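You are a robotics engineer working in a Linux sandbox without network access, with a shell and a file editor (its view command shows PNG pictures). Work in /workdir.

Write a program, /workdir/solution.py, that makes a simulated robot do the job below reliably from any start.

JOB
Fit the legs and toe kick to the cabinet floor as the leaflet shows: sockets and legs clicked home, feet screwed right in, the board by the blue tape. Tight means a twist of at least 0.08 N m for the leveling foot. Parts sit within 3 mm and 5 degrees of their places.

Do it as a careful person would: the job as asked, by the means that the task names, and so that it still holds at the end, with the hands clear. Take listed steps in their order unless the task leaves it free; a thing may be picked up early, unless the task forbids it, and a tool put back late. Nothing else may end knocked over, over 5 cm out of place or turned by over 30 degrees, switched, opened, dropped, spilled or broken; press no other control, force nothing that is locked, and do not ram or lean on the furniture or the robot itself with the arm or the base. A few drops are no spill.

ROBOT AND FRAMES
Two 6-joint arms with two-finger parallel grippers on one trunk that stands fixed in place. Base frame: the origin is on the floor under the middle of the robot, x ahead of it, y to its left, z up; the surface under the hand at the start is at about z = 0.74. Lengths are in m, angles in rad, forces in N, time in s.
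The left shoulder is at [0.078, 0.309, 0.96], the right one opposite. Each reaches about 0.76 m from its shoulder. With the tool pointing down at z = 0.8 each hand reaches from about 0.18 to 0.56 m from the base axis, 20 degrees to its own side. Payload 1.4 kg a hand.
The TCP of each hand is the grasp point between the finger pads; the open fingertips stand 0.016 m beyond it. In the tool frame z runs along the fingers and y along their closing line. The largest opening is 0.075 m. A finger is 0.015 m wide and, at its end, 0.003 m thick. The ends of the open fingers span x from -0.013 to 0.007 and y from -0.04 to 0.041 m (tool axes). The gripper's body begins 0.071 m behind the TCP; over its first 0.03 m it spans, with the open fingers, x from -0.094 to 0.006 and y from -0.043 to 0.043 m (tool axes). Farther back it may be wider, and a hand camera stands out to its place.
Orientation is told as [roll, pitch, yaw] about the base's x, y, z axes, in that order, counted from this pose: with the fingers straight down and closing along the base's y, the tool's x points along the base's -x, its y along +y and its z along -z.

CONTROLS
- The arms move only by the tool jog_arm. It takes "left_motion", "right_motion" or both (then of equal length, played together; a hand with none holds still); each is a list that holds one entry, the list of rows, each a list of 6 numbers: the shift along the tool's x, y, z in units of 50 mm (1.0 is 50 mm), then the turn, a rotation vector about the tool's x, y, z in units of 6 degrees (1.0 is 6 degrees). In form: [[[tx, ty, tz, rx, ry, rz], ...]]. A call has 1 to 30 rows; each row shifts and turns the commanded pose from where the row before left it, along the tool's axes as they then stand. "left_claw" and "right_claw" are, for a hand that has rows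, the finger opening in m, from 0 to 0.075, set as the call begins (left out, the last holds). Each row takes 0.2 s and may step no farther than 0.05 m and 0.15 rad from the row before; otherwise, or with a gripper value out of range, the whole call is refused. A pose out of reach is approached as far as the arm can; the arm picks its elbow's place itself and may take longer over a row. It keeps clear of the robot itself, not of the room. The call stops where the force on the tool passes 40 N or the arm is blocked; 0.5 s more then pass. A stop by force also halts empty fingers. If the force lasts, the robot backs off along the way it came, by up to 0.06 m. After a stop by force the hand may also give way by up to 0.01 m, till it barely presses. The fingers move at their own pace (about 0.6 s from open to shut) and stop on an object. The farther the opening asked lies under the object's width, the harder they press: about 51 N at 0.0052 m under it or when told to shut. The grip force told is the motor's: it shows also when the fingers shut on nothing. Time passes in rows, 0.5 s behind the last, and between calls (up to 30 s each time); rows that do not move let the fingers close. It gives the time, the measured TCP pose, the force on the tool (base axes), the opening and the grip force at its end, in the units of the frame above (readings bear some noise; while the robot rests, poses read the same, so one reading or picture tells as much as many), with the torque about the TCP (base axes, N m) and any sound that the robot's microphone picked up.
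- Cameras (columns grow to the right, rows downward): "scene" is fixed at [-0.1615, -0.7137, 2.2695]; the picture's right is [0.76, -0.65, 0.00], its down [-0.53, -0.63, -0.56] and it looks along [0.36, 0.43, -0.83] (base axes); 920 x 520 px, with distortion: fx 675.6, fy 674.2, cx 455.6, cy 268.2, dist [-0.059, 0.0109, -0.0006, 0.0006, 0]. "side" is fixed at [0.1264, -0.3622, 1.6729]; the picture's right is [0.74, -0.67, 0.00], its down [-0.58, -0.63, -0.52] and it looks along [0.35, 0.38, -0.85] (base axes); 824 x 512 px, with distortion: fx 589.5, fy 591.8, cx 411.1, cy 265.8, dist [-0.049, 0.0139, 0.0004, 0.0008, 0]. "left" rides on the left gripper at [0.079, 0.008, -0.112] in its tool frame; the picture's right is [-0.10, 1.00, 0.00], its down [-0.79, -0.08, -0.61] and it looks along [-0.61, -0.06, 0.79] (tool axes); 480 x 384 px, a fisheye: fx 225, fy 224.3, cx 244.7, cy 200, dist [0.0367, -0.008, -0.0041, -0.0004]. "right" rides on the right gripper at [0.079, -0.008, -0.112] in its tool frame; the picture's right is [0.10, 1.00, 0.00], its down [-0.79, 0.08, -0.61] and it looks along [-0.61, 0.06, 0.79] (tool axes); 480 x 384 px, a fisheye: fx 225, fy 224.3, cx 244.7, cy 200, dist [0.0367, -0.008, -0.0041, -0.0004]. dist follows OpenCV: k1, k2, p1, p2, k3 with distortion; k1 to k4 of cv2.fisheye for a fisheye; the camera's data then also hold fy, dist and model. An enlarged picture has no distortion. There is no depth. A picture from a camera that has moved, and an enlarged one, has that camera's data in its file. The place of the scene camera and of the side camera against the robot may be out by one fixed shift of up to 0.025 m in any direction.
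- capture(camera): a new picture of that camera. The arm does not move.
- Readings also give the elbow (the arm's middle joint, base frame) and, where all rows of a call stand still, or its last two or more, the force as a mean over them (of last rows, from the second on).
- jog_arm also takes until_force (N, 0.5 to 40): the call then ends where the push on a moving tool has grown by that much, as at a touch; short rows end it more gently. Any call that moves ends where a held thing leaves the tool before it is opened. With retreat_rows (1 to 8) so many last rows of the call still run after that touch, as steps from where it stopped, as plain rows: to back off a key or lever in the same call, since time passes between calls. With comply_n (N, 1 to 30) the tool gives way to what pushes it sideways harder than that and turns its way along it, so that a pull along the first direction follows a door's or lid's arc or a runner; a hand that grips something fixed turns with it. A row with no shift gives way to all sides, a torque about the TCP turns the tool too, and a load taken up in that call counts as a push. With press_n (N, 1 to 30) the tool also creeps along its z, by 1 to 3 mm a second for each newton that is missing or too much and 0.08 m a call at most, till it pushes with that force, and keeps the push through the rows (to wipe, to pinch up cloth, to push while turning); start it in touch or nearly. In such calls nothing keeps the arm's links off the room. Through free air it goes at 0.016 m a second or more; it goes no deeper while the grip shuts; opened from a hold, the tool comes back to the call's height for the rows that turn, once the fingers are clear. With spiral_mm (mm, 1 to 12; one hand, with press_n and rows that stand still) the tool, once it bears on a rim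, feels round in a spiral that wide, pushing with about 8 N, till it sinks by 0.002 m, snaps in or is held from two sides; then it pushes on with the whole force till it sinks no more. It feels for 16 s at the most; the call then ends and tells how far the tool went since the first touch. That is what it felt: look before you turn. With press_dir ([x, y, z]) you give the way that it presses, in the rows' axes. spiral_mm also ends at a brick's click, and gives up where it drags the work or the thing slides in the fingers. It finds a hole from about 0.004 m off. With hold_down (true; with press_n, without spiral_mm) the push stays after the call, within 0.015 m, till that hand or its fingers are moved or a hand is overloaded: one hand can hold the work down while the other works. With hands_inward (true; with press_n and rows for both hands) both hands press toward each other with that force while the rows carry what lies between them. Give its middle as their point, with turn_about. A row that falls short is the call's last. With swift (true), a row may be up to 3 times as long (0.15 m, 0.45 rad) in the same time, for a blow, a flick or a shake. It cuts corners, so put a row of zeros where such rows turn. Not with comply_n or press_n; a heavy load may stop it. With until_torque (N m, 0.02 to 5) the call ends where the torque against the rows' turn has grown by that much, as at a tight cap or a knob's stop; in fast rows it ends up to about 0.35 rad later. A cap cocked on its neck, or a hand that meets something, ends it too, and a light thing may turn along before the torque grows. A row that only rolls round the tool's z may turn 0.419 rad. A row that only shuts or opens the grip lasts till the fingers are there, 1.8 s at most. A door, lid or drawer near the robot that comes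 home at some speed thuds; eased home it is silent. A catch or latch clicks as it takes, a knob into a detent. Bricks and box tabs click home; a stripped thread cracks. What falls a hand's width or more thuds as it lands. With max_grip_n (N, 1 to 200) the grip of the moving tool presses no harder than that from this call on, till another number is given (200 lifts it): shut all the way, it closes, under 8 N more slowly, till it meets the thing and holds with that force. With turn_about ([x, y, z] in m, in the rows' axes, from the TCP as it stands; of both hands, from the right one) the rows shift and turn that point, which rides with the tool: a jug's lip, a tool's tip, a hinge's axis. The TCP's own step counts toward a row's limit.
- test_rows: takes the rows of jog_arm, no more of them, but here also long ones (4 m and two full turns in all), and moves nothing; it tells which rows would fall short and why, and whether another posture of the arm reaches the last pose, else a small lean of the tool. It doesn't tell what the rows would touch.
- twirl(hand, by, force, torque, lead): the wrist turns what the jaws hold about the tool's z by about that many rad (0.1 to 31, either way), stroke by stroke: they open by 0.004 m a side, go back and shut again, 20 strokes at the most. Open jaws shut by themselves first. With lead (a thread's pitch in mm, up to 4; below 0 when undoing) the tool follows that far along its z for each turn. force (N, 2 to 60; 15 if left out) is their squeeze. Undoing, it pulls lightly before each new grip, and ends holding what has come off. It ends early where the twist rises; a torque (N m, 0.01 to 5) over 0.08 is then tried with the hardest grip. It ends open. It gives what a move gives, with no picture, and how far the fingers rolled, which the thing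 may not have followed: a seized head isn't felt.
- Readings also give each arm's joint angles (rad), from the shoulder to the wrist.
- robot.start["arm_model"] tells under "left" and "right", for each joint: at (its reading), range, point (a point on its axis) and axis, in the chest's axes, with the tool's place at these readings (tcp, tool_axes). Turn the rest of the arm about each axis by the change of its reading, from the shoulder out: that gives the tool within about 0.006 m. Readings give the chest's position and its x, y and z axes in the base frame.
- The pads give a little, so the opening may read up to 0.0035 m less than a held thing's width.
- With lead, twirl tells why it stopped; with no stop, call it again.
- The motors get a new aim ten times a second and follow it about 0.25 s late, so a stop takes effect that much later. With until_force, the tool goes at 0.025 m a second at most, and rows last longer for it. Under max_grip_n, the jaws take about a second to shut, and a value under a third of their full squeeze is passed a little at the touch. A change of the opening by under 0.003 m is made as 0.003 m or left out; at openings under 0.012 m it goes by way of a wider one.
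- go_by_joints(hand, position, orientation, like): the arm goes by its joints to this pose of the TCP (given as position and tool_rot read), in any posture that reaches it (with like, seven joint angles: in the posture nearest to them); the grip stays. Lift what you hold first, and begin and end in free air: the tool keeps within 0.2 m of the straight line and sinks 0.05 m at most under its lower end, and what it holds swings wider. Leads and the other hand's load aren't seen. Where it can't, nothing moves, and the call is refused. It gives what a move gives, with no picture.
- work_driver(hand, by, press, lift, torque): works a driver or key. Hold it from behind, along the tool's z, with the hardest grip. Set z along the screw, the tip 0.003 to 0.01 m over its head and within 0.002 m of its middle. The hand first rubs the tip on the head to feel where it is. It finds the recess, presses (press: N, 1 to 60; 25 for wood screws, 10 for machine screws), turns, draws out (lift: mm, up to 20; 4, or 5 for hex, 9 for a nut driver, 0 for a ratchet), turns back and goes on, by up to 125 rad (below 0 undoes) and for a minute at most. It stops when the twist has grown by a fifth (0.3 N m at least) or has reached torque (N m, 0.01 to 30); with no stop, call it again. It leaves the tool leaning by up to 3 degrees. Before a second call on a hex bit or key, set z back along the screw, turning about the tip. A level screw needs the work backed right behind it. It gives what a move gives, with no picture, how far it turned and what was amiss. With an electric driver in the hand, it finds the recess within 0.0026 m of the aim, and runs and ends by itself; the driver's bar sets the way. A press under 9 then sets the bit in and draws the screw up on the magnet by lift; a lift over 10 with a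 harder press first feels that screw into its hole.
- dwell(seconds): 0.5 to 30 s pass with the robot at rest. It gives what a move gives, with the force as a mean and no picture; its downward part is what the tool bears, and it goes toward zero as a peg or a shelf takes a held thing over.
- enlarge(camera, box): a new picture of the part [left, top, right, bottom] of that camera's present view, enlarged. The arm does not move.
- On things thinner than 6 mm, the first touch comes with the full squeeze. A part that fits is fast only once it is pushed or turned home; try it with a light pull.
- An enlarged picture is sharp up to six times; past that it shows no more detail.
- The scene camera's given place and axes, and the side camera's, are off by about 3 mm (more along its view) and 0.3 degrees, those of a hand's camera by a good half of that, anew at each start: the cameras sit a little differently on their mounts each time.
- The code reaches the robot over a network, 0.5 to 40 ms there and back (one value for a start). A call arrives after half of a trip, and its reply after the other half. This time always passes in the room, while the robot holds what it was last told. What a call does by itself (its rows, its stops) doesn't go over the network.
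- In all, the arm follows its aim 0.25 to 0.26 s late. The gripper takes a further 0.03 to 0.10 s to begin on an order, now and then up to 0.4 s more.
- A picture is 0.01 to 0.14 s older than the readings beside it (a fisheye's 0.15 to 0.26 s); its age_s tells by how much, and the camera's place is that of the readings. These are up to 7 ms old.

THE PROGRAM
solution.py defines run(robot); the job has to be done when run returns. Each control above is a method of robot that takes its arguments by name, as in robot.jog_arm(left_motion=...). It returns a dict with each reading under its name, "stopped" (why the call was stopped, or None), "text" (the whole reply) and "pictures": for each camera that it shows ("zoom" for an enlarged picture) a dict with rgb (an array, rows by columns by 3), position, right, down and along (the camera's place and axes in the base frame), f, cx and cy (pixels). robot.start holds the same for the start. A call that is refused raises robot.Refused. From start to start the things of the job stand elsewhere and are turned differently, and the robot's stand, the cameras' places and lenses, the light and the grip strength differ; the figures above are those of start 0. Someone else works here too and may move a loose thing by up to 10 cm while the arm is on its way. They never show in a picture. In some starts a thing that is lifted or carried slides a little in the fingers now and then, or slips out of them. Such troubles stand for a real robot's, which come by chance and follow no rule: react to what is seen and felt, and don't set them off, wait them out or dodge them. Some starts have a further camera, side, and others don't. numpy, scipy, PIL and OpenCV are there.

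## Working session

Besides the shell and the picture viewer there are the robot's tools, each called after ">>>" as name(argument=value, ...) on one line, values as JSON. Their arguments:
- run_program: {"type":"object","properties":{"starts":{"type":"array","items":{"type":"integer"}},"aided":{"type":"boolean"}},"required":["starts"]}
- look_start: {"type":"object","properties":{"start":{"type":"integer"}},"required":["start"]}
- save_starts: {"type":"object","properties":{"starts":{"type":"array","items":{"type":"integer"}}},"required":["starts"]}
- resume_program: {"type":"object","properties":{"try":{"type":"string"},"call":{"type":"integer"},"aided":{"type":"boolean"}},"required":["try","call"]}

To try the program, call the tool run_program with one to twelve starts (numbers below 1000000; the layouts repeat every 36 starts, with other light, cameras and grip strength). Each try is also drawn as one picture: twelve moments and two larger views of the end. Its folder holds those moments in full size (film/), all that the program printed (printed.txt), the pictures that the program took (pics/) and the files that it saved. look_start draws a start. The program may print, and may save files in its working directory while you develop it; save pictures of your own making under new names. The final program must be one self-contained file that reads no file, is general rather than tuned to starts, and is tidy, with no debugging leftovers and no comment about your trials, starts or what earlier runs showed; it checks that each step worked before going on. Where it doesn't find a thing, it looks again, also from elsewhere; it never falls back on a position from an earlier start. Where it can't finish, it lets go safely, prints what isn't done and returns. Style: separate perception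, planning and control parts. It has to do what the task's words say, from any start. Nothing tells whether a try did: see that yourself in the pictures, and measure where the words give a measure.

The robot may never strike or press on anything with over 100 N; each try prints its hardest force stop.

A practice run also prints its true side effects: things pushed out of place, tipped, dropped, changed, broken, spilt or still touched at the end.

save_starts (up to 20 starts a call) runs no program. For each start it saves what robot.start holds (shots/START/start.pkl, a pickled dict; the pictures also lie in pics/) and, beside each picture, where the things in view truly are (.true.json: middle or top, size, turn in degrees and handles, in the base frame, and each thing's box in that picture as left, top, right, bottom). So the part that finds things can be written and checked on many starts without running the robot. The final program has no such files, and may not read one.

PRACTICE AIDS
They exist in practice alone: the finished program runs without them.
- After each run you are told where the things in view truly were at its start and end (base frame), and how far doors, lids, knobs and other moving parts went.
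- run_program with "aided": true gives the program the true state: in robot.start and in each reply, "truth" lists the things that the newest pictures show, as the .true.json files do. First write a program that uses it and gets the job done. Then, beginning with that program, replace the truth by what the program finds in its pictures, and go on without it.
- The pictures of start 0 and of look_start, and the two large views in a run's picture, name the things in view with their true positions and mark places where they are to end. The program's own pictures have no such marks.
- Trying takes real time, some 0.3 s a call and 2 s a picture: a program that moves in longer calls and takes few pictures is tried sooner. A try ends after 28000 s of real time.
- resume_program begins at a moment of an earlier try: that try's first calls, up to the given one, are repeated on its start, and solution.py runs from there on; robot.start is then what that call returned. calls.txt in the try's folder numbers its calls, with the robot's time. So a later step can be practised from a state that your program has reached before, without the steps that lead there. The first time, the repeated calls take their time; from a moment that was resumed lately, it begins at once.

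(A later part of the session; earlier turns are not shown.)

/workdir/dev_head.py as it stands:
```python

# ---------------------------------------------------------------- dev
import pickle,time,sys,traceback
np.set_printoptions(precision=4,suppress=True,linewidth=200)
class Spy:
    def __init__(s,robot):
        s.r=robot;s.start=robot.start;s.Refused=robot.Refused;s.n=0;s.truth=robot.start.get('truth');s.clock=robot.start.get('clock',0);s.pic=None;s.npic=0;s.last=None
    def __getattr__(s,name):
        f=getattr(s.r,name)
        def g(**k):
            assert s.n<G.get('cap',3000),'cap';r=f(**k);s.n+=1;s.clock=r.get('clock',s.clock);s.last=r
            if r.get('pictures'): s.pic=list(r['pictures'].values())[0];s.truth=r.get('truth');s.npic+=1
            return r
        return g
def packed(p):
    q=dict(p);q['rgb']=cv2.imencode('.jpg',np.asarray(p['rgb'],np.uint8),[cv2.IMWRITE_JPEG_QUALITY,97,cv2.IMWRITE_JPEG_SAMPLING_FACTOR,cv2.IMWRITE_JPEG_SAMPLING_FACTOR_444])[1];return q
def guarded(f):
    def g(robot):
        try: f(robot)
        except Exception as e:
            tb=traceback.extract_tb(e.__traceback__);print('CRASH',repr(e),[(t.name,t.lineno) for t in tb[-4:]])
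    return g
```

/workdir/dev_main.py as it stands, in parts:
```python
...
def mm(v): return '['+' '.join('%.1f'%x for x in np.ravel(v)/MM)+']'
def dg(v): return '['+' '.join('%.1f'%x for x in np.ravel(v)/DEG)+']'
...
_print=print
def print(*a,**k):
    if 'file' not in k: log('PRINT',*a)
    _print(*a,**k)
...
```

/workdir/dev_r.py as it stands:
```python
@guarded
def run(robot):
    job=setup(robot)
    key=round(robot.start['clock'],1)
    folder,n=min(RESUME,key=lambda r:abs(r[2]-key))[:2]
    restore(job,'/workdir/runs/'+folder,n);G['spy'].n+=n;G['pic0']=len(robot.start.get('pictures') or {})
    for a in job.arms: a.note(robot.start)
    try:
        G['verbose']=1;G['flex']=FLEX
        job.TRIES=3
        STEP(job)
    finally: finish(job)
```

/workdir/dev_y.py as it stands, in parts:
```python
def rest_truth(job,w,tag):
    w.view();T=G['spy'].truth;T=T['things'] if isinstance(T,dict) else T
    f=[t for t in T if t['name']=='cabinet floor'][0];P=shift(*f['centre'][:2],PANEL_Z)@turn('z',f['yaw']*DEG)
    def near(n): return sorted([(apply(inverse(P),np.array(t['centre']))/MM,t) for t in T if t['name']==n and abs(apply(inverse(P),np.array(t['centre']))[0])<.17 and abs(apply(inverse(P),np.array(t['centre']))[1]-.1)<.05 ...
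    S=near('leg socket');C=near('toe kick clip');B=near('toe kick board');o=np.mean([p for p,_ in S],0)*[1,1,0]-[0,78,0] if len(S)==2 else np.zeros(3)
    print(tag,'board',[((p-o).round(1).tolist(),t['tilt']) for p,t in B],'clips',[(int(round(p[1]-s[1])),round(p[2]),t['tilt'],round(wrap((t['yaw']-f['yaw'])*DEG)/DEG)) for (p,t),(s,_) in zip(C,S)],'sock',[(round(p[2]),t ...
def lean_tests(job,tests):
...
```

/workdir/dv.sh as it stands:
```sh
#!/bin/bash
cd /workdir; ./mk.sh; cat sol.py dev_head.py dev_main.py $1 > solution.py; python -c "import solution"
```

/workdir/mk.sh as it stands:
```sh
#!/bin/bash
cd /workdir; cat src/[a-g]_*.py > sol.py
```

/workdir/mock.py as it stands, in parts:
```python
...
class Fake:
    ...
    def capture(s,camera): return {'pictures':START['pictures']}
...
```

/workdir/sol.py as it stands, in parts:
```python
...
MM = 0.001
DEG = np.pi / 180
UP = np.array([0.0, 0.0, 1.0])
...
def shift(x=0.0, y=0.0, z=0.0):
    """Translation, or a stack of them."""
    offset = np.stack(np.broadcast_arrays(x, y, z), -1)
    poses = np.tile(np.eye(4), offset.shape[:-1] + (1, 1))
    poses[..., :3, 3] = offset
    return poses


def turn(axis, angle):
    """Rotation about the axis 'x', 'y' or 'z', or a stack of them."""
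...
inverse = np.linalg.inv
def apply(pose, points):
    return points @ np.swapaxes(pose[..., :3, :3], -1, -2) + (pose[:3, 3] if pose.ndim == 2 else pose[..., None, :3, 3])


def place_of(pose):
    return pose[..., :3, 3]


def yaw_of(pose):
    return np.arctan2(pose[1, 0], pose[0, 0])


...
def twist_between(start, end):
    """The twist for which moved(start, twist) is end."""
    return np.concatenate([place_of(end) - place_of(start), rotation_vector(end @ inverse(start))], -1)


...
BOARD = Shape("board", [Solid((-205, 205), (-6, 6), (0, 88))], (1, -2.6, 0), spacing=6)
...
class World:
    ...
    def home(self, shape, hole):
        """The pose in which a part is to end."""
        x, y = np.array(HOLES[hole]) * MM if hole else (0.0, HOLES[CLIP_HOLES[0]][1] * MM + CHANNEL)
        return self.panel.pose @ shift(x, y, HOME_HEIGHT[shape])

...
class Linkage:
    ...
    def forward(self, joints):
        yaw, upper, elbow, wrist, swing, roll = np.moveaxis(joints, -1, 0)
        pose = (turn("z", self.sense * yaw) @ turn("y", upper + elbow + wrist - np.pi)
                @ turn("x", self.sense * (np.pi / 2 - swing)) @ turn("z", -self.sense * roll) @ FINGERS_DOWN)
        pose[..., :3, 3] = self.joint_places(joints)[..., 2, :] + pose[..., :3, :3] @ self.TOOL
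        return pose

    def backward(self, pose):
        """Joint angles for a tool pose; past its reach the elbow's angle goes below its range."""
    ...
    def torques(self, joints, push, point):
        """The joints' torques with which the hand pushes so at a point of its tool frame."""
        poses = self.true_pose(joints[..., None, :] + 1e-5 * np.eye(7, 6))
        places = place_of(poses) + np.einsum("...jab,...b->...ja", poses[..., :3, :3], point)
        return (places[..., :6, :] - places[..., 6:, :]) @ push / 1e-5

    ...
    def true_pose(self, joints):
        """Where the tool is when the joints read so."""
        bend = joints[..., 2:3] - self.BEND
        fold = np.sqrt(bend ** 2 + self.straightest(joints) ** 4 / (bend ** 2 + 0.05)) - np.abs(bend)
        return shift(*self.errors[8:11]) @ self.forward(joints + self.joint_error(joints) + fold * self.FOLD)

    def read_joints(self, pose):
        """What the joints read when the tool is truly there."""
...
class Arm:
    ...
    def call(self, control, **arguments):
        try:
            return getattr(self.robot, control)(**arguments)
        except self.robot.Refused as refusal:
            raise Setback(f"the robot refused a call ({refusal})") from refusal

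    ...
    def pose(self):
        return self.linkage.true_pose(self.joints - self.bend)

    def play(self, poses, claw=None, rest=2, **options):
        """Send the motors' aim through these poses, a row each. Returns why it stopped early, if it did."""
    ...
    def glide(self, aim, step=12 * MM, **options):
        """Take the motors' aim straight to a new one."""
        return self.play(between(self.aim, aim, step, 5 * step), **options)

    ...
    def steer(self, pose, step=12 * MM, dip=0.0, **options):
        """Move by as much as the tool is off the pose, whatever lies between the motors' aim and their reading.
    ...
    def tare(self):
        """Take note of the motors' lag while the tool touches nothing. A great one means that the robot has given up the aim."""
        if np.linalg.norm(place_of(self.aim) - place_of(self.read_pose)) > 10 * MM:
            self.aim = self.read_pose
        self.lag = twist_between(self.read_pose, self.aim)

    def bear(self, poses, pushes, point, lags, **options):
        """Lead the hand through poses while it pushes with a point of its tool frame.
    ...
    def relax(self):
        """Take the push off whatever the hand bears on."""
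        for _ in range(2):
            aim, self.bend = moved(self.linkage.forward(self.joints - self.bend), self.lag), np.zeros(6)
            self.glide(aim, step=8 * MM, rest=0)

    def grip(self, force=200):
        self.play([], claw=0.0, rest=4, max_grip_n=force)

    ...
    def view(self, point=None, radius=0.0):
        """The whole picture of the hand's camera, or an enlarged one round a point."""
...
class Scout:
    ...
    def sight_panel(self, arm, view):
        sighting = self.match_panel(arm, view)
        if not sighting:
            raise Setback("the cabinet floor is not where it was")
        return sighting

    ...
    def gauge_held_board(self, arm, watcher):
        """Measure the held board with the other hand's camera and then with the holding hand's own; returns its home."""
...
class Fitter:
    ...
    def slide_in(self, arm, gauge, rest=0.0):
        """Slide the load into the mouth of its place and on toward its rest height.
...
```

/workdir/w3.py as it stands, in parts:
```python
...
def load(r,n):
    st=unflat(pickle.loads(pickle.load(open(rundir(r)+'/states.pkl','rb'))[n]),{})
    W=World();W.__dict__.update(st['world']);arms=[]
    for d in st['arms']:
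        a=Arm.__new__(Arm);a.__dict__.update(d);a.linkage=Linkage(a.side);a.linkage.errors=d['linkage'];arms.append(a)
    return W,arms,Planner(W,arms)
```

```bash
cd /workdir; cat >> dev_lean.py <<'EOF'
def soft_tests(job,tests):
    F,S,W=job.fitter,job.scout,job.world;arm=job.holder;w=[a for a in job.arms if a is not arm][0];seat=arm.load.seat
    for tilt,pull,push,mode in tests:
        S.sight_panel(arm,arm.view());home=W.home(BOARD,None);out=home[:3,1]
        for _ in range(2): arm.steer(home@shift(0,0,3*MM)@turn('x',tilt*DEG)@inverse(seat),step=2*MM)
        arm.tare();pt=apply(seat,np.zeros(3))
        g=lambda y,z:home@shift(0,y*MM,z*MM)@turn('x',tilt*DEG)@inverse(seat)
        arm.bear([g(0,3),g(1,3),g(1.6,3),g(1.6,2),g(1.6,1),g(1.6,0),g(1.6,0),g(1.6,0)],[0*out,pull*out/2,pull*out,pull*out,pull*out,pull*out,pull*out-push*UP/2,pull*out-push*UP],pt,[arm.lag]*8)
        rest_truth(job,w,'pulled %s F%s'%(str((tilt,pull,push,mode)),(arm.force@home[:3,:3]).round(0)))
        here=shift(*place_of(arm.pose@seat)-place_of(g(0,0)@seat))@g(0,0)
        arm.bear([here]*2,[pull*out/2-push*UP,-push*UP],pt,[arm.lag]*2)
        rest_truth(job,w,'   pushed F%s'%(arm.force@home[:3,:3]).round(0))
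        if 'r' in mode:
            arm.relax();rest_truth(job,w,'   relaxed')
        if 's' in mode:
            arm.play([],claw=0.0,rest=4,max_grip_n=3)
            for o in(14.5,17.6): arm.play([],claw=o*MM,rest=4)
        arm.play([],claw=24*MM,rest=4);rest_truth(job,w,'   OPEN');arm.relax()
        arm.steer(home@inverse(seat),step=2*MM);arm.grip(18);arm.grip()
EOF
cat > dev_x.py <<'EOF'
RESUME=[('033_start11',321,413.6)]
FLEX=False
def STEP(job): soft_tests(job,[(0,3,5,''),(0,3,5,'r'),(0,3,5,'s'),(0,3,5,'rs'),(1,3,5,''),(1,3,5,'r'),(1,3,5,'s'),(0,0,5,'rs')])
EOF
cat dev_lean.py dev_x.py dev_r.py > dev_y.py; ./dv.sh dev_y.py
```

```text
(no output)
```

>>> resume_program(try="033_start11", call=321, aided=true)

```text
start 11: the program ran to its end; ended at 567 s after 138 calls; force stops 0; side effects: lg kick is still touched; picture: runs/035_start11/film.png
truly, at the start (base frame, m): cabinet floor middle [0.38, 0.276, 0.749], turned -89.0 degrees; toe kick clip middle [0.33, -0.102, 0.755], turned -80.0 degrees; toe kick clip middle [0.447, -0.115, 0.755], turned -105.0 degrees; toe kick board middle [0.567, 0.281, 0.784], turned -90.0 degrees; leg socket middle [0.273, 0.538, 0.763], turned -90.0 degrees; cabinet leg middle [0.249, 0.644, 0.756], turned -5.0 degrees; leveling foot middle [0.445, -0.206, 0.759], turned -47.0 degrees; leg socket middle [0.358, 0.538, 0.763], turned -90.0 degrees; cabinet leg middle [0.367, 0.622, 0.756], turned 22.0 degrees; leveling foot middle [0.638, 0.022, 0.759], turned -5.0 degrees; leg socket middle [0.443, 0.538, 0.763], turned -90.0 degrees; cabinet leg middle [0.479, 0.603, 0.756], turned 115.0 degrees; leveling foot middle [0.229, -0.004, 0.759], turned 121.0 degrees; leg socket middle [0.528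, 0.538, 0.763], turned -90.0 degrees; cabinet leg middle [0.597, 0.616, 0.756], turned -76.0 degrees; leveling foot middle [0.61, -0.122, 0.759], turned -61.0 degrees
truly, at the end (base frame, m): cabinet floor middle [0.38, 0.276, 0.749], turned -89.0 degrees; toe kick clip middle [0.467, 0.433, 0.779], turned -89.0 degrees; toe kick clip middle [0.473, 0.123, 0.779], turned -89.0 degrees; toe kick board middle [0.497, 0.277, 0.81], turned -89.0 degrees; leg socket middle [0.461, 0.122, 0.767], turned -85.0 degrees; cabinet leg middle [0.249, 0.644, 0.756], turned -5.0 degrees; leveling foot middle [0.445, -0.206, 0.759], turned -47.0 degrees; leg socket middle [0.456, 0.432, 0.767], turned -89.0 degrees; cabinet leg middle [0.367, 0.622, 0.756], turned 22.0 degrees; leveling foot middle [0.638, 0.022, 0.759], turned -5.0 degrees; leg socket middle [0.443, 0.538, 0.763], turned -90.0 degrees; cabinet leg middle [0.479, 0.603, 0.756], turned 115.0 degrees; leveling foot middle [0.229, -0.004, 0.759], turned 121.0 degrees; leg socket middle [0.528, 0.538, 0.763], turned -90.0 degrees; cabinet leg middle [0.597, 0.616, 0.756], turned -76.0 degrees; leveling foot middle [0.61, -0.122, 0.759], turned -61.0 degrees
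3.0], 1)] clips [(12, 20, 1, 0), (13, 20, 1, 0)] sock [(9, 0), (9, 0)]
pulled (0, 3, 5, 's') F[-0. -6.  1.] board [([-0.3, 117.5, 53.0], 0)] clips [(12, 20, 0, 0), (13, 20, 0, 0)] sock [(9, 0), (9, 0)]
   pushed F[1. 2. 2.] board [([-1.3, 117.5, 53.0], 1)] clips [(12, 20, 2, 0), (13, 20, 1, 0)] sock [(9, 0), (9, 0)]
   OPEN board [([-1.3, 120.5, 51.0], 6)] clips [(12, 21, 6, 0), (12, 22, 6, 0)] sock [(9, 0), (9, 0)]
pulled (0, 3, 5, 'rs') F[-0. -2.  4.] board [([1.7, 117.5, 53.0], 1)] clips [(12, 20, 1, 0), (13, 20, 1, 0)] sock [(9, 0), (9, 0)]
   pushed F[-1. -1.  3.] board [([1.7, 118.5, 53.0], 1)] clips [(12, 20, 1, 0), (13, 20, 1, 0)] sock [(9, 0), (9, 0)]
   relaxed board [([1.7, 118.5, 53.0], 1)] clips [(12, 20, 1, 0), (13, 20, 1, 0)] sock [(9, 0), (9, 0)]
   OPEN board [([1.7, 120.5, 51.0], 7)] clips [(12, 22, 7, 0), (12, 22, 6, 0)] sock [(9, 0), (9, 0)]
pulled (1, 3, 5, '') F[ 0. -4. -1.] board [([-0.3, 116.5, 53.0], 1)] clips [(12, 20, 0, 0), (13, 20, 0, 0)] sock [(9, 0), (9, 0)]
   pushed F[ 1. -1.  0.] board [([-1.3, 117.5, 53.0], 0)] clips [(12, 20, 1, 0), (13, 20, 0, 0)] sock [(9, 0), (9, 0)]
   OPEN board [([-1.3, 119.5, 52.0], 5)] clips [(12, 21, 5, 0), (12, 21, 5, 0)] sock [(9, 0), (9, 0)]
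pulled (1, 3, 5, 'r') F[-1. -2.  6.] board [([0.7, 116.5, 53.0], 1)] clips [(12, 20, 0, 0), (13, 20, 1, 0)] sock [(9, 0), (9, 0)]
   pushed F[-1. -1.  3.] board [([0.7, 117.5, 53.0], 0)] clips [(12, 20, 1, 0), (13, 20, 1, 0)] sock [(9, 0), (9, 0)]
   relaxed board [([2.7, 116.5, 53.0], 0)] clips [(12, 20, 1, -1), (12, 20, 2, -1)] sock [(9, 0), (9, 0)]
   OPEN board [([2.7, 118.5, 52.0], 4)] clips [(12, 22, 7, 0), (12, 21, 6, -1)] sock [(9, 0), (9, 0)]
pulled (1, 3, 5, 's') F[-0. -5.  4.] board [([1.7, 116.5, 53.0], 1)] clips [(12, 20, 0, 0), (13, 21, 3, 0)] sock [(9, 0), (9, 0)]
   pushed F[0. 1. 2.] board [([1.7, 116.5, 53.0], 0)] clips [(12, 20, 1, 0), (13, 21, 3, 0)] sock [(9, 0), (9, 0)]
   OPEN board [([1.7, 118.5, 52.0], 4)] clips [(12, 21, 6, 0), (12, 21, 5, 0)] sock [(9, 0), (9, 0)]
pulled (0, 0, 5, 'rs') F[ 0. -2.  5.] board [([1.7, 116.5, 52.0], 1)] clips [(11, 21, 5, 0), (12, 21, 5, 0)] sock [(9, 0), (9, 0)]
   pushed F[2. 3. 6.] board [([1.7, 116.5, 52.0], 1)] clips [(11, 21, 5, 0), (12, 21, 5, 0)] sock [(9, 0), (9, 0)]
   relaxed board [([0.7, 116.5, 52.0], 1)] clips [(11, 21, 5, 0), (12, 21, 4, 0)] sock [(9, 0), (9, 0)]
   OPEN board [([0.7, 119.5, 52.0], 5)] clips [(12, 22, 7, 0), (12, 21, 5, 0)] sock [(9, 0), (9, 0)]
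t 567 n 459 fitted 12
```

```bash
cd /workdir; head -7 runs/035*/printed.txt
```

```text
pulled (0, 3, 5, '') F[-1. -2.  2.] board [([1.7, 117.5, 53.0], 0)] clips [(12, 20, 0, 0), (13, 20, 0, 0)] sock [(9, 0), (9, 0)]
   pushed F[-1.  1. -0.] board [([2.7, 117.5, 53.0], 1)] clips [(12, 20, 1, 0), (13, 20, 2, 0)] sock [(9, 0), (9, 0)]
   OPEN board [([2.7, 120.5, 51.0], 6)] clips [(12, 21, 6, 0), (12, 21, 6, 0)] sock [(9, 0), (9, 0)]
pulled (0, 3, 5, 'r') F[0. 1. 8.] board [([-0.3, 117.5, 53.0], 0)] clips [(12, 20, 1, 0), (13, 20, 1, 0)] sock [(9, 0), (9, 0)]
   pushed F[-0.  1.  5.] board [([-0.3, 117.5, 53.0], 1)] clips [(12, 20, 1, 0), (13, 20, 1, 0)] sock [(9, 0), (9, 0)]
   relaxed board [([-0.3, 117.5, 53.0], 1)] clips [(12, 20, 1, 0), (13, 20, 1, 0)] sock [(9, 0), (9, 0)]
   OPEN board [([-0.3, 118.5, 53.0], 1)] clips [(12, 20, 1, 0), (13, 20, 1, 0)] sock [(9, 0), (9, 0)]
```

```bash
cd /workdir; cat >> dev_lean.py <<'EOF'
def lay_tests(job,tests):
    F,S,W=job.fitter,job.scout,job.world;arm=job.holder;w=[a for a in job.arms if a is not arm][0];seat=arm.load.seat
    for tilt,pull,push,gap,way in tests:
        S.sight_panel(arm,arm.view());home=W.home(BOARD,None);out=home[:3,1]
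        for _ in range(2): arm.steer(home@shift(0,0,3*MM)@turn('x',tilt*DEG)@inverse(seat),step=2*MM)
        arm.tare();pt=apply(seat,np.zeros(3))
        g=lambda y,z:home@shift(0,y*MM,z*MM)@turn('x',tilt*DEG)@inverse(seat)
        arm.bear([g(0,3),g(1,3),g(1.6,3),g(1.6,2),g(1.6,1),g(1.6,0),g(1.6,0),g(1.6,0)],[0*out,pull*out/2,pull*out,pull*out,pull*out,pull*out,pull*out-push*UP/2,pull*out-push*UP],pt,[arm.lag]*8)
        here=shift(*place_of(arm.pose@seat)-place_of(g(0,0)@seat))@g(0,0)
        arm.bear([here]*2,[pull*out/2-push*UP,-push*UP],pt,[arm.lag]*2)
        arm.relax();rest_truth(job,w,'%s F%s'%(str((tilt,pull,push,gap,way)),(arm.force@home[:3,:3]).round(0)));p0=arm.pose
        arm.play([],claw=(12+gap)*MM,rest=4);rest_truth(job,w,'  ajar %.1f %s'%(arm.width/MM,mm((place_of(arm.pose)-place_of(p0))@home[:3,:3])))
        for _ in range(3):
            left=way*MM-(place_of(arm.pose)-place_of(p0))@out
            if left>.4*MM: arm.steer(shift(*left*out)@arm.pose,step=.2*MM)
        rest_truth(job,w,'  laid %s'%mm((place_of(arm.pose)-place_of(p0))@home[:3,:3]))
        arm.play([],claw=45*MM,rest=29);arm.call('dwell',seconds=20);rest_truth(job,w,'  OPEN')
        arm.steer(home@inverse(seat),step=2*MM);arm.grip(18);arm.grip()
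EOF
sed -i "s/print(tag,'board',\[((p-o).round(1).tolist(),t\['tilt'\]) for p,t in B\],'clips',/print(tag,'B',*['%.1f %.1f %.0f t%d'%(*(p-o),t['tilt']) for p,t in B],'C',/; s/,'sock',\[(round(p\[2\]),t\['tilt'\]) for p,t in S\])/)/" dev_lean.py
cat > dev_x.py <<'EOF'
RESUME=[('033_start11',321,413.6)]
FLEX=False
def STEP(job): lay_tests(job,[(2.7,3,5,5,3),(2.7,3,5,5,3),(2,3,5,4,2.5),(2,3,5,4,2.5),(3.2,4,6,6,3.5),(3.2,4,6,6,3.5)])
EOF
cat dev_lean.py dev_x.py dev_r.py > dev_y.py; ./dv.sh dev_y.py
```

```text
(no output)
```

>>> resume_program(try="033_start11", call=321, aided=true)

```text
start 11: the program ran to its end; ended at 711 s after 111 calls; force stops 0; side effects: lg kick is still touched; picture: runs/036_start11/film.png
truly, at the start (base frame, m): cabinet floor middle [0.38, 0.276, 0.749], turned -89.0 degrees; toe kick clip middle [0.33, -0.102, 0.755], turned -80.0 degrees; toe kick clip middle [0.447, -0.115, 0.755], turned -105.0 degrees; toe kick board middle [0.567, 0.281, 0.784], turned -90.0 degrees; leg socket middle [0.273, 0.538, 0.763], turned -90.0 degrees; cabinet leg middle [0.249, 0.644, 0.756], turned -5.0 degrees; leveling foot middle [0.445, -0.206, 0.759], turned -47.0 degrees; leg socket middle [0.358, 0.538, 0.763], turned -90.0 degrees; cabinet leg middle [0.367, 0.622, 0.756], turned 22.0 degrees; leveling foot middle [0.638, 0.022, 0.759], turned -5.0 degrees; leg socket middle [0.443, 0.538, 0.763], turned -90.0 degrees; cabinet leg middle [0.479, 0.603, 0.756], turned 115.0 degrees; leveling foot middle [0.229, -0.004, 0.759], turned 121.0 degrees; leg socket middle [0.528, 0.538, 0.763], turned -90.0 degrees; cabinet leg middle [0.597, 0.616, 0.756], turned -76.0 degrees; leveling foot middle [0.61, -0.122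, 0.759], turned -61.0 degrees
truly, at the end (base frame, m): cabinet floor middle [0.38, 0.276, 0.749], turned -89.0 degrees; toe kick clip middle [0.468, 0.432, 0.779], turned -89.0 degrees; toe kick clip middle [0.473, 0.122, 0.779], turned -89.0 degrees; toe kick board middle [0.497, 0.279, 0.81], turned -89.0 degrees; leg socket middle [0.461, 0.122, 0.767], turned -85.0 degrees; cabinet leg middle [0.249, 0.644, 0.756], turned -5.0 degrees; leveling foot middle [0.445, -0.206, 0.759], turned -47.0 degrees; leg socket middle [0.456, 0.432, 0.767], turned -89.0 degrees; cabinet leg middle [0.367, 0.622, 0.756], turned 22.0 degrees; leveling foot middle [0.638, 0.022, 0.759], turned -5.0 degrees; leg socket middle [0.443, 0.538, 0.763], turned -90.0 degrees; cabinet leg middle [0.479, 0.603, 0.756], turned 115.0 degrees; leveling foot middle [0.229, -0.004, 0.759], turned 121.0 degrees; leg socket middle [0.528, 0.538, 0.763], turned -90.0 degrees; cabinet leg middle [0.597, 0.616, 0.756], turned -76.0 degrees; leveling foot middle [0.61, -0.122, 0.759], turned -61.0 degrees
(2.7, 3, 5, 5, 3) F[-0.  5. -2.] B 3.6 112.4 55 t2 C [(10, 20, 0, 0), (11, 20, 0, 0)]
  ajar 16.7 [-0.0 -0.2 0.4] B 4.6 114.4 53 t2 C [(11, 21, 3, 0), (12, 21, 3, 0)]
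  laid [0.2 4.5 3.9] B 4.7 117.4 52 t2 C [(12, 21, 6, 0), (12, 21, 4, 0)]
  OPEN B 4.8 121.4 51 t9 C [(12, 21, 6, 0), (12, 21, 6, 0)]
(2.7, 3, 5, 5, 3) F[ 1.  4. -3.] B 1.6 113.5 54 t1 C [(10, 20, 0, 0), (11, 20, 0, 0)]
  ajar 16.7 [0.3 -0.0 0.4] B 0.7 115.5 53 t0 C [(11, 21, 3, 0), (12, 21, 4, 0)]
  laid [-0.4 4.1 2.8] B 0.7 117.5 52 t3 C [(11, 21, 6, 0), (12, 21, 6, 0)]
  OPEN B 0.8 121.5 51 t8 C [(12, 22, 7, 0), (12, 21, 6, 0)]
(2, 3, 5, 4, 2.5) F[ 1.  4. -2.] B 0.6 113.5 55 t2 C [(10, 20, 0, 0), (11, 20, 0, 0)]
  ajar 15.6 [1.0 1.3 1.7] B 0.7 115.5 53 t0 C [(11, 21, 3, 0), (12, 21, 4, 0)]
  laid [0.6 2.9 2.8] B 0.7 116.5 52 t1 C [(11, 21, 4, 0), (12, 21, 5, 0)]
  OPEN B 0.8 121.5 51 t9 C [(12, 22, 8, 0), (12, 21, 6, 0)]
(2, 3, 5, 4, 2.5) F[ 0.  4. -3.] B 0.7 116.5 55 t1 C [(12, 20, 0, 0), (13, 20, 0, 0)]
  ajar 15.6 [-0.3 1.4 0.9] B -0.3 117.5 52 t2 C [(12, 21, 6, 0), (12, 21, 4, 0)]
  laid [-0.2 2.2 1.7] B -0.3 118.5 52 t3 C [(12, 21, 6, 0), (12, 21, 5, 0)]
  OPEN B -0.3 120.5 51 t7 C [(12, 22, 7, 0), (12, 21, 6, 0)]
(3.2, 4, 6, 6, 3.5) F[-0.  4. -3.] B 0.6 113.5 53 t2 C [(10, 20, 0, 0), (11, 20, 0, 0)]
  ajar 17.7 [-0.1 0.6 0.6] B 0.7 115.5 53 t0 C [(11, 21, 4, 0), (12, 21, 4, 0)]
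  laid [0.1 4.9 3.3] B 0.7 117.5 52 t3 C [(12, 22, 7, 0), (12, 21, 6, 0)]
  OPEN B 0.8 122.5 51 t11 C [(12, 22, 8, 0), (12, 21, 6, 0)]
(3.2, 4, 6, 6, 3.5) F[-0.  4. -3.] B -1.4 112.5 53 t2 C [(10, 20, 0, 0), (11, 20, 0, 0)]
  ajar 17.7 [-0.1 1.2 0.2] B -1.3 115.5 53 t0 C [(11, 21, 4, 0), (12, 21, 4, 0)]
  laid [0.4 4.2 3.1] B -1.3 117.5 52 t2 C [(11, 22, 6, 0), (12, 21, 6, 0)]
  OPEN B -1.2 121.5 51 t8 C [(12, 22, 8, 0), (12, 21, 6, 0)]
t 711 n 432 fitted 12
```

```bash
cd /workdir; grep PRINT runs/035_start11/log.txt | sed -n 4,8p | cut -c1-120; cat > dev_y.py <<'EOF'
def run(robot):
    for s in (0.5,2,3,10,30,30,30):
        robot.dwell(seconds=s);T=robot.capture(camera='right')['truth'];T=T['things'] if isinstance(T,dict) else T
        _print(s,[(t['name'][-5:],t['centre'][0],t['tilt']) for t in T if 'kick' in t['name']])
EOF
./dv.sh dev_y.py
```

```text
 342  435.8 PRINT pulled (0, 3, 5, 'r') F[0. 1. 8.] board [([-0.3, 117.5, 53.0], 0)] clips [(12, 20, 1, 0), (13, 20, 1, 
 344  437.6 PRINT    pushed F[-0.  1.  5.] board [([-0.3, 117.5, 53.0], 1)] clips [(12, 20, 1, 0), (13, 20, 1, 0)] sock 
 347  439.2 PRINT    relaxed board [([-0.3, 117.5, 53.0], 1)] clips [(12, 20, 1, 0), (13, 20, 1, 0)] sock [(9, 0), (9, 0
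 349  441.0 PRINT    OPEN board [([-0.3, 118.5, 53.0], 1)] clips [(12, 20, 1, 0), (13, 20, 1, 0)] sock [(9, 0), (9, 0)]
 359  453.5 PRINT pulled (0, 3, 5, 's') F[-0. -6.  1.] board [([-0.3, 117.5, 53.0], 0)] clips [(12, 20, 0, 0), (13, 20, 
```

>>> resume_program(try="035_start11", call=349, aided=true)

```text
start 11: the program ran to its end; ended at 551 s after 14 calls; force stops 0; side effects: none; picture: runs/037_start11/film.png
truly, at the start (base frame, m): cabinet floor middle [0.38, 0.276, 0.749], turned -89.0 degrees; toe kick clip middle [0.33, -0.102, 0.755], turned -80.0 degrees; toe kick clip middle [0.447, -0.115, 0.755], turned -105.0 degrees; toe kick board middle [0.567, 0.281, 0.784], turned -90.0 degrees; leg socket middle [0.273, 0.538, 0.763], turned -90.0 degrees; cabinet leg middle [0.249, 0.644, 0.756], turned -5.0 degrees; leveling foot middle [0.445, -0.206, 0.759], turned -47.0 degrees; leg socket middle [0.358, 0.538, 0.763], turned -90.0 degrees; cabinet leg middle [0.367, 0.622, 0.756], turned 22.0 degrees; leveling foot middle [0.638, 0.022, 0.759], turned -5.0 degrees; leg socket middle [0.443, 0.538, 0.763], turned -90.0 degrees; cabinet leg middle [0.479, 0.603, 0.756], turned 115.0 degrees; leveling foot middle [0.229, -0.004, 0.759], turned 121.0 degrees; leg socket middle [0.528, 0.538, 0.763], turned -90.0 degrees; cabinet leg middle [0.597, 0.616, 0.756], turned -76.0 degrees; leveling foot middle [0.61, -0.122, 0.759], turned -61.0 degrees
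truly, at the end (base frame, m): cabinet floor middle [0.38, 0.276, 0.749], turned -89.0 degrees; toe kick clip middle [0.468, 0.432, 0.778], turned -89.0 degrees; toe kick clip middle [0.474, 0.122, 0.778], turned -89.0 degrees; toe kick board middle [0.499, 0.278, 0.811], turned -89.0 degrees; leg socket middle [0.461, 0.122, 0.767], turned -85.0 degrees; cabinet leg middle [0.249, 0.644, 0.756], turned -5.0 degrees; leveling foot middle [0.445, -0.206, 0.759], turned -47.0 degrees; leg socket middle [0.456, 0.432, 0.767], turned -88.0 degrees; cabinet leg middle [0.367, 0.622, 0.756], turned 22.0 degrees; leveling foot middle [0.638, 0.022, 0.759], turned -5.0 degrees; leg socket middle [0.443, 0.538, 0.763], turned -90.0 degrees; cabinet leg middle [0.479, 0.603, 0.756], turned 115.0 degrees; leveling foot middle [0.229, -0.004, 0.759], turned 121.0 degrees; leg socket middle [0.528, 0.538, 0.763], turned -90.0 degrees; cabinet leg middle [0.597, 0.616, 0.756], turned -76.0 degrees; leveling foot middle [0.61, -0.122, 0.759], turned -61.0 degrees
0.5 [(' clip', 0.468, 1), (' clip', 0.474, 1), ('board', 0.499, 1)]
2 [(' clip', 0.468, 1), (' clip', 0.474, 1), ('board', 0.499, 1)]
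3 [(' clip', 0.468, 1), (' clip', 0.474, 1), ('board', 0.499, 1)]
10 [(' clip', 0.468, 1), (' clip', 0.474, 1), ('board', 0.499, 1)]
30 [(' clip', 0.468, 1), (' clip', 0.474, 1), ('board', 0.499, 1)]
30 [(' clip', 0.468, 1), (' clip', 0.474, 1), ('board', 0.499, 1)]
30 [(' clip', 0.468, 1), (' clip', 0.474, 1), ('board', 0.499, 1)]
```

```bash
cd /workdir; cat >> dev_lean.py <<'EOF'
class Fine:
    def __init__(s,arm):
        s.arm=arm;L=arm.linkage;q=L.backward(arm.aim);D=np.array([.5,.6,-.8,1.6,1.6,1.6])*DEG;lags=[]
        for k in(1,-1):
            arm.glide(L.forward(q+k*D),step=3*MM,rest=3);lags.append(L.backward(arm.aim)-arm.joints)
            print('moved',dg(arm.joints-q))
        s.neutral=(lags[0]+lags[1])/2;s.band=np.abs(lags[0]-lags[1])/2;print('neutral',(s.neutral/DEG).round(2),'band',(s.band/DEG).round(2))
        arm.glide(L.forward(q),step=3*MM)
    def to(s,pose,push=np.zeros(3),point=np.zeros(3),step=1*MM,band=1):
        arm,L=s.arm,s.arm.linkage;q=L.read_joints(pose);T=L.torques(q,push,point)
        sense=np.clip((q+L.LINK_GIVE*T-arm.joints)/(0.03*DEG),-1,1)*band;arm.bend=L.LINK_GIVE*T
        arm.glide(L.forward(q+s.neutral+s.band*sense+(L.MOTOR_GIVE+L.LINK_GIVE)*T),step=step*3)
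    def rest(s,push,point):
        arm,L=s.arm,s.arm.linkage;T=L.torques(arm.joints,push,point);arm.bend=np.zeros(6)
        arm.glide(L.forward(arm.joints+s.neutral+L.MOTOR_GIVE*T),step=3*MM)
def fine_start(job):
    F,S,W=job.fitter,job.scout,job.world;arm=job.holder;w=[a for a in job.arms if a is not arm][0]
    arm.steer(shift(0,0,40*MM)@arm.pose,step=4*MM);f=Fine(arm)
    plunge,bottom=F.slide_in(arm,lambda:S.gauge_held_board(arm,w));return f
def fine_tests(job,f,tests):
    F,S,W=job.fitter,job.scout,job.world;arm=job.holder;w=[a for a in job.arms if a is not arm][0]
    for tilt,back,push,last in tests:
        arm.steer(shift(0,0,3*MM)@arm.pose,step=2*MM);home=S.gauge_held_board(arm,w);seat=arm.load.seat;out=home[:3,1];pt=place_of(seat)
        def at(): t=twist_between(np.eye(4),inverse(home)@arm.linkage.true_pose(arm.joints)@seat);return ' '.join('%.1f'%x for x in np.r_[t[:3]/MM,t[3:]/DEG])
        g=lambda y,z,t:home@shift(0,y*MM,z*MM)@turn('x',-t*DEG)@inverse(seat)
        f.to(g(0,2.5,0));f.to(g(1.6,2.5,0),2.5*out,pt);f.rest(np.zeros(3),pt);rest_truth(job,w,'%s pulled %s'%(str((tilt,back,push,last)),at()))
        here=inverse(home)@arm.pose@seat;y=here[1,3]/MM-back;yaw=turn('z',yaw_of(here))
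        g=lambda y,z,t:home@shift(0,y*MM,z*MM)@yaw@turn('x',-t*DEG)@inverse(seat)
        for z in(2,1): f.to(g(y,z,tilt))
        a=at()
        f.to(g(y,-.5,tilt),-push*UP,pt);b=at();f.rest(-last*UP,pt);rest_truth(job,w,'  %s | %s | %s'%(a,b,at()))
        arm.play([],claw=45*MM,rest=12);rest_truth(job,w,'  OPEN '+at())
        arm.steer(home@inverse(seat),step=2*MM);arm.grip(18);arm.grip()
EOF
cat > dev_x.py <<'EOF'
RESUME=[('033_start11',321,413.6)]
FLEX=False
def STEP(job): fine_tests(job,fine_start(job),[(1.5,1,5,3),(1.5,1,5,3),(1.5,.5,5,3),(1.5,.5,5,3),(2.2,1,5,3),(2.2,1,5,3),(1,.7,5,3),(1,.7,5,3)])
EOF
cat dev_lean.py dev_x.py dev_r.py > dev_y.py; ./dv.sh dev_y.py
```

```text
(no output)
```

>>> resume_program(try="033_start11", call=321, aided=true)

```text
start 11: the program ran to its end; ended at 621 s after 163 calls; force stops 0; side effects: lg kick is still touched; picture: runs/038_start11/film.png
truly, at the start (base frame, m): cabinet floor middle [0.38, 0.276, 0.749], turned -89.0 degrees; toe kick clip middle [0.33, -0.102, 0.755], turned -80.0 degrees; toe kick clip middle [0.447, -0.115, 0.755], turned -105.0 degrees; toe kick board middle [0.567, 0.281, 0.784], turned -90.0 degrees; leg socket middle [0.273, 0.538, 0.763], turned -90.0 degrees; cabinet leg middle [0.249, 0.644, 0.756], turned -5.0 degrees; leveling foot middle [0.445, -0.206, 0.759], turned -47.0 degrees; leg socket middle [0.358, 0.538, 0.763], turned -90.0 degrees; cabinet leg middle [0.367, 0.622, 0.756], turned 22.0 degrees; leveling foot middle [0.638, 0.022, 0.759], turned -5.0 degrees; leg socket middle [0.443, 0.538, 0.763], turned -90.0 degrees; cabinet leg middle [0.479, 0.603, 0.756], turned 115.0 degrees; leveling foot middle [0.229, -0.004, 0.759], turned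 121.0 degrees; leg socket middle [0.528, 0.538, 0.763], turned -90.0 degrees; cabinet leg middle [0.597, 0.616, 0.756], turned -76.0 degrees; leveling foot middle [0.61, -0.122, 0.759], turned -61.0 degrees
truly, at the end (base frame, m): cabinet floor middle [0.38, 0.276, 0.749], turned -89.0 degrees; toe kick clip middle [0.468, 0.432, 0.779], turned -89.0 degrees; toe kick clip middle [0.474, 0.122, 0.779], turned -89.0 degrees; toe kick board middle [0.498, 0.277, 0.81], turned -89.0 degrees; leg socket middle [0.461, 0.122, 0.767], turned -85.0 degrees; cabinet leg middle [0.249, 0.644, 0.756], turned -5.0 degrees; leveling foot middle [0.445, -0.206, 0.759], turned -47.0 degrees; leg socket middle [0.456, 0.432, 0.767], turned -89.0 degrees; cabinet leg middle [0.367, 0.622, 0.756], turned 22.0 degrees; leveling foot middle [0.638, 0.022, 0.759], turned -5.0 degrees; leg socket middle [0.443, 0.538, 0.763], turned -90.0 degrees; cabinet leg middle [0.479, 0.603, 0.756], turned 115.0 degrees; leveling foot middle [0.229, -0.004, 0.759], turned 121.0 degrees; leg socket middle [0.528, 0.538, 0.763], turned -90.0 degrees; cabinet leg middle [0.597, 0.616, 0.756], turned -76.0 degrees; leveling foot middle [0.61, -0.122, 0.759], turned -61.0 degrees
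.3 0.6 -1.0 -1.6 -0.0 -0.0 B 0.7 117.5 52 t2 C [(12, 21, 4, 0), (13, 21, 3, 0)]
  OPEN -0.3 0.1 -1.2 -1.7 -0.1 -0.0 B 0.7 120.5 51 t7 C [(12, 22, 7, 0), (12, 21, 6, 0)]
(1.5, 1, 5, 3) pulled 0.3 2.8 2.4 0.3 0.1 -0.1 B -0.3 117.5 55 t0 C [(12, 20, 0, 0), (13, 20, 0, 0)]
  -0.5 1.8 1.6 -1.4 0.1 -0.1 | -0.3 0.7 -1.5 -1.6 0.0 0.0 | -0.7 1.0 -1.0 -1.5 0.1 -0.0 B 0.7 117.5 52 t2 C [(12, 21, 3, 0), (13, 21, 3, 0)]
  OPEN -0.8 0.5 -1.2 -1.6 0.1 0.0 B 0.7 118.5 52 t3 C [(12, 21, 3, 0), (13, 21, 3, 0)]
(1.5, 0.5, 5, 3) pulled -1.4 2.5 0.9 0.3 0.1 0.1 B -0.3 117.5 53 t0 C [(12, 20, 0, 0), (13, 20, 0, 0)]
  -0.7 1.2 0.5 -1.7 0.1 -0.0 | 0.4 0.9 -1.2 -1.8 -0.0 -0.0 | -0.1 0.9 -0.8 -1.9 -0.0 0.1 B 0.7 117.5 52 t2 C [(12, 21, 3, 0), (13, 21, 3, 0)]
  OPEN -0.1 0.5 -1.6 -1.9 -0.0 0.1 B 0.7 118.5 52 t3 C [(12, 21, 3, 0), (13, 21, 3, 0)]
(1.5, 0.5, 5, 3) pulled -0.8 2.0 1.7 0.2 0.0 0.1 B -0.3 116.5 54 t0 C [(12, 20, 0, 0), (13, 20, 0, 0)]
  -0.2 1.5 0.7 -1.5 0.1 -0.0 | 0.6 1.2 -1.4 -1.6 0.0 0.1 | -0.1 1.4 -0.8 -1.7 -0.0 0.1 B 0.7 118.5 52 t2 C [(12, 21, 3, 0), (13, 21, 2, 0)]
  OPEN 0.8 1.3 -1.0 -1.7 -0.0 0.1 B 0.8 122.5 51 t10 C [(12, 22, 7, 0), (12, 21, 6, 0)]
(2.2, 1, 5, 3) pulled -1.0 2.4 2.8 0.1 0.0 0.1 B -0.3 117.5 56 t1 C [(12, 20, 0, 0), (13, 20, 0, 0)]
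  -0.5 0.8 0.4 -2.3 0.1 0.1 | -0.4 0.3 -1.7 -2.5 0.1 0.0 | -1.4 0.4 -1.2 -2.5 0.1 0.1 B -0.3 118.5 52 t3 C [(12, 21, 4, 0), (13, 21, 3, 0)]
  OPEN -1.6 0.6 -1.6 -2.6 0.1 0.3 B -0.3 118.5 52 t4 C [(12, 21, 4, 0), (13, 21, 4, 0)]
(2.2, 1, 5, 3) pulled -0.9 2.6 2.3 -0.1 0.0 0.1 B 0.7 117.5 54 t1 C [(12, 20, 0, 0), (13, 20, 0, 0)]
  -0.8 1.3 0.7 -2.3 0.1 0.1 | -0.3 0.1 -1.5 -2.6 0.1 0.0 | -0.7 0.1 -1.0 -2.6 0.1 0.0 B 0.7 118.5 52 t3 C [(12, 21, 4, 0), (13, 21, 3, 0)]
  OPEN -1.1 0.7 -1.1 -2.7 0.1 0.1 B 0.8 121.5 51 t9 C [(12, 22, 7, 0), (12, 21, 6, 0)]
(1, 0.7, 5, 3) pulled -0.7 2.5 3.0 -0.1 -0.1 0.1 B 0.7 117.5 56 t1 C [(12, 20, 0, 0), (13, 20, 0, 0)]
  -0.2 1.9 2.2 -1.2 0.1 -0.0 | -0.4 1.3 -1.5 -1.2 0.0 0.1 | -0.8 1.6 -1.0 -1.2 0.0 0.1 B 0.7 118.5 53 t2 C [(12, 20, 2, 0), (13, 20, 2, 0)]
  OPEN -1.1 2.2 -1.2 -1.2 0.0 0.2 B 0.7 118.5 52 t2 C [(12, 20, 2, 0), (13, 20, 2, 0)]
(1, 0.7, 5, 3) pulled -1.1 3.2 3.0 0.1 0.0 0.0 B 0.7 117.5 56 t1 C [(12, 20, 0, 0), (13, 20, 0, 0)]
  -0.6 2.0 0.0 -1.1 -0.0 -0.0 | -0.5 1.6 -1.8 -1.5 0.1 -0.2 | -0.6 1.6 -1.5 -1.5 0.1 -0.1 B 0.7 118.5 52 t2 C [(12, 21, 3, 0), (13, 20, 2, 0)]
  OPEN -0.6 1.4 -1.7 -1.5 0.1 -0.1 B 0.7 118.5 52 t3 C [(12, 21, 3, 0), (13, 20, 2, 0)]
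t 621 n 484 fitted 12
```

```bash
cd /workdir; head -9 runs/038*/printed.txt
```

```text
moved [0.5 0.8 -1.0 1.5 1.4 1.2]
moved [-0.4 -0.3 0.7 -1.3 -1.1 -1.3]
neutral [-0.08 -0.23  0.13 -0.1  -0.13  0.05] band [0.04 0.08 0.06 0.19 0.34 0.33]
(1.5, 1, 5, 3) pulled -0.4 2.5 2.3 -0.0 0.1 -0.0 B -0.3 117.5 55 t1 C [(12, 20, 0, 0), (13, 20, 0, 0)]
  -1.4 1.2 0.7 -1.6 0.3 -0.0 | 0.3 0.6 -1.4 -1.6 -0.0 -0.0 | -0.3 0.6 -1.0 -1.6 -0.0 -0.0 B 0.7 117.5 52 t2 C [(12, 21, 4, 0), (13, 21, 3, 0)]
  OPEN -0.3 0.1 -1.2 -1.7 -0.1 -0.0 B 0.7 120.5 51 t7 C [(12, 22, 7, 0), (12, 21, 6, 0)]
(1.5, 1, 5, 3) pulled 0.3 2.8 2.4 0.3 0.1 -0.1 B -0.3 117.5 55 t0 C [(12, 20, 0, 0), (13, 20, 0, 0)]
  -0.5 1.8 1.6 -1.4 0.1 -0.1 | -0.3 0.7 -1.5 -1.6 0.0 0.0 | -0.7 1.0 -1.0 -1.5 0.1 -0.0 B 0.7 117.5 52 t2 C [(12, 21, 3, 0), (13, 21, 3, 0)]
  OPEN -0.8 0.5 -1.2 -1.6 0.1 0.0 B 0.7 118.5 52 t3 C [(12, 21, 3, 0), (13, 21, 3, 0)]
```

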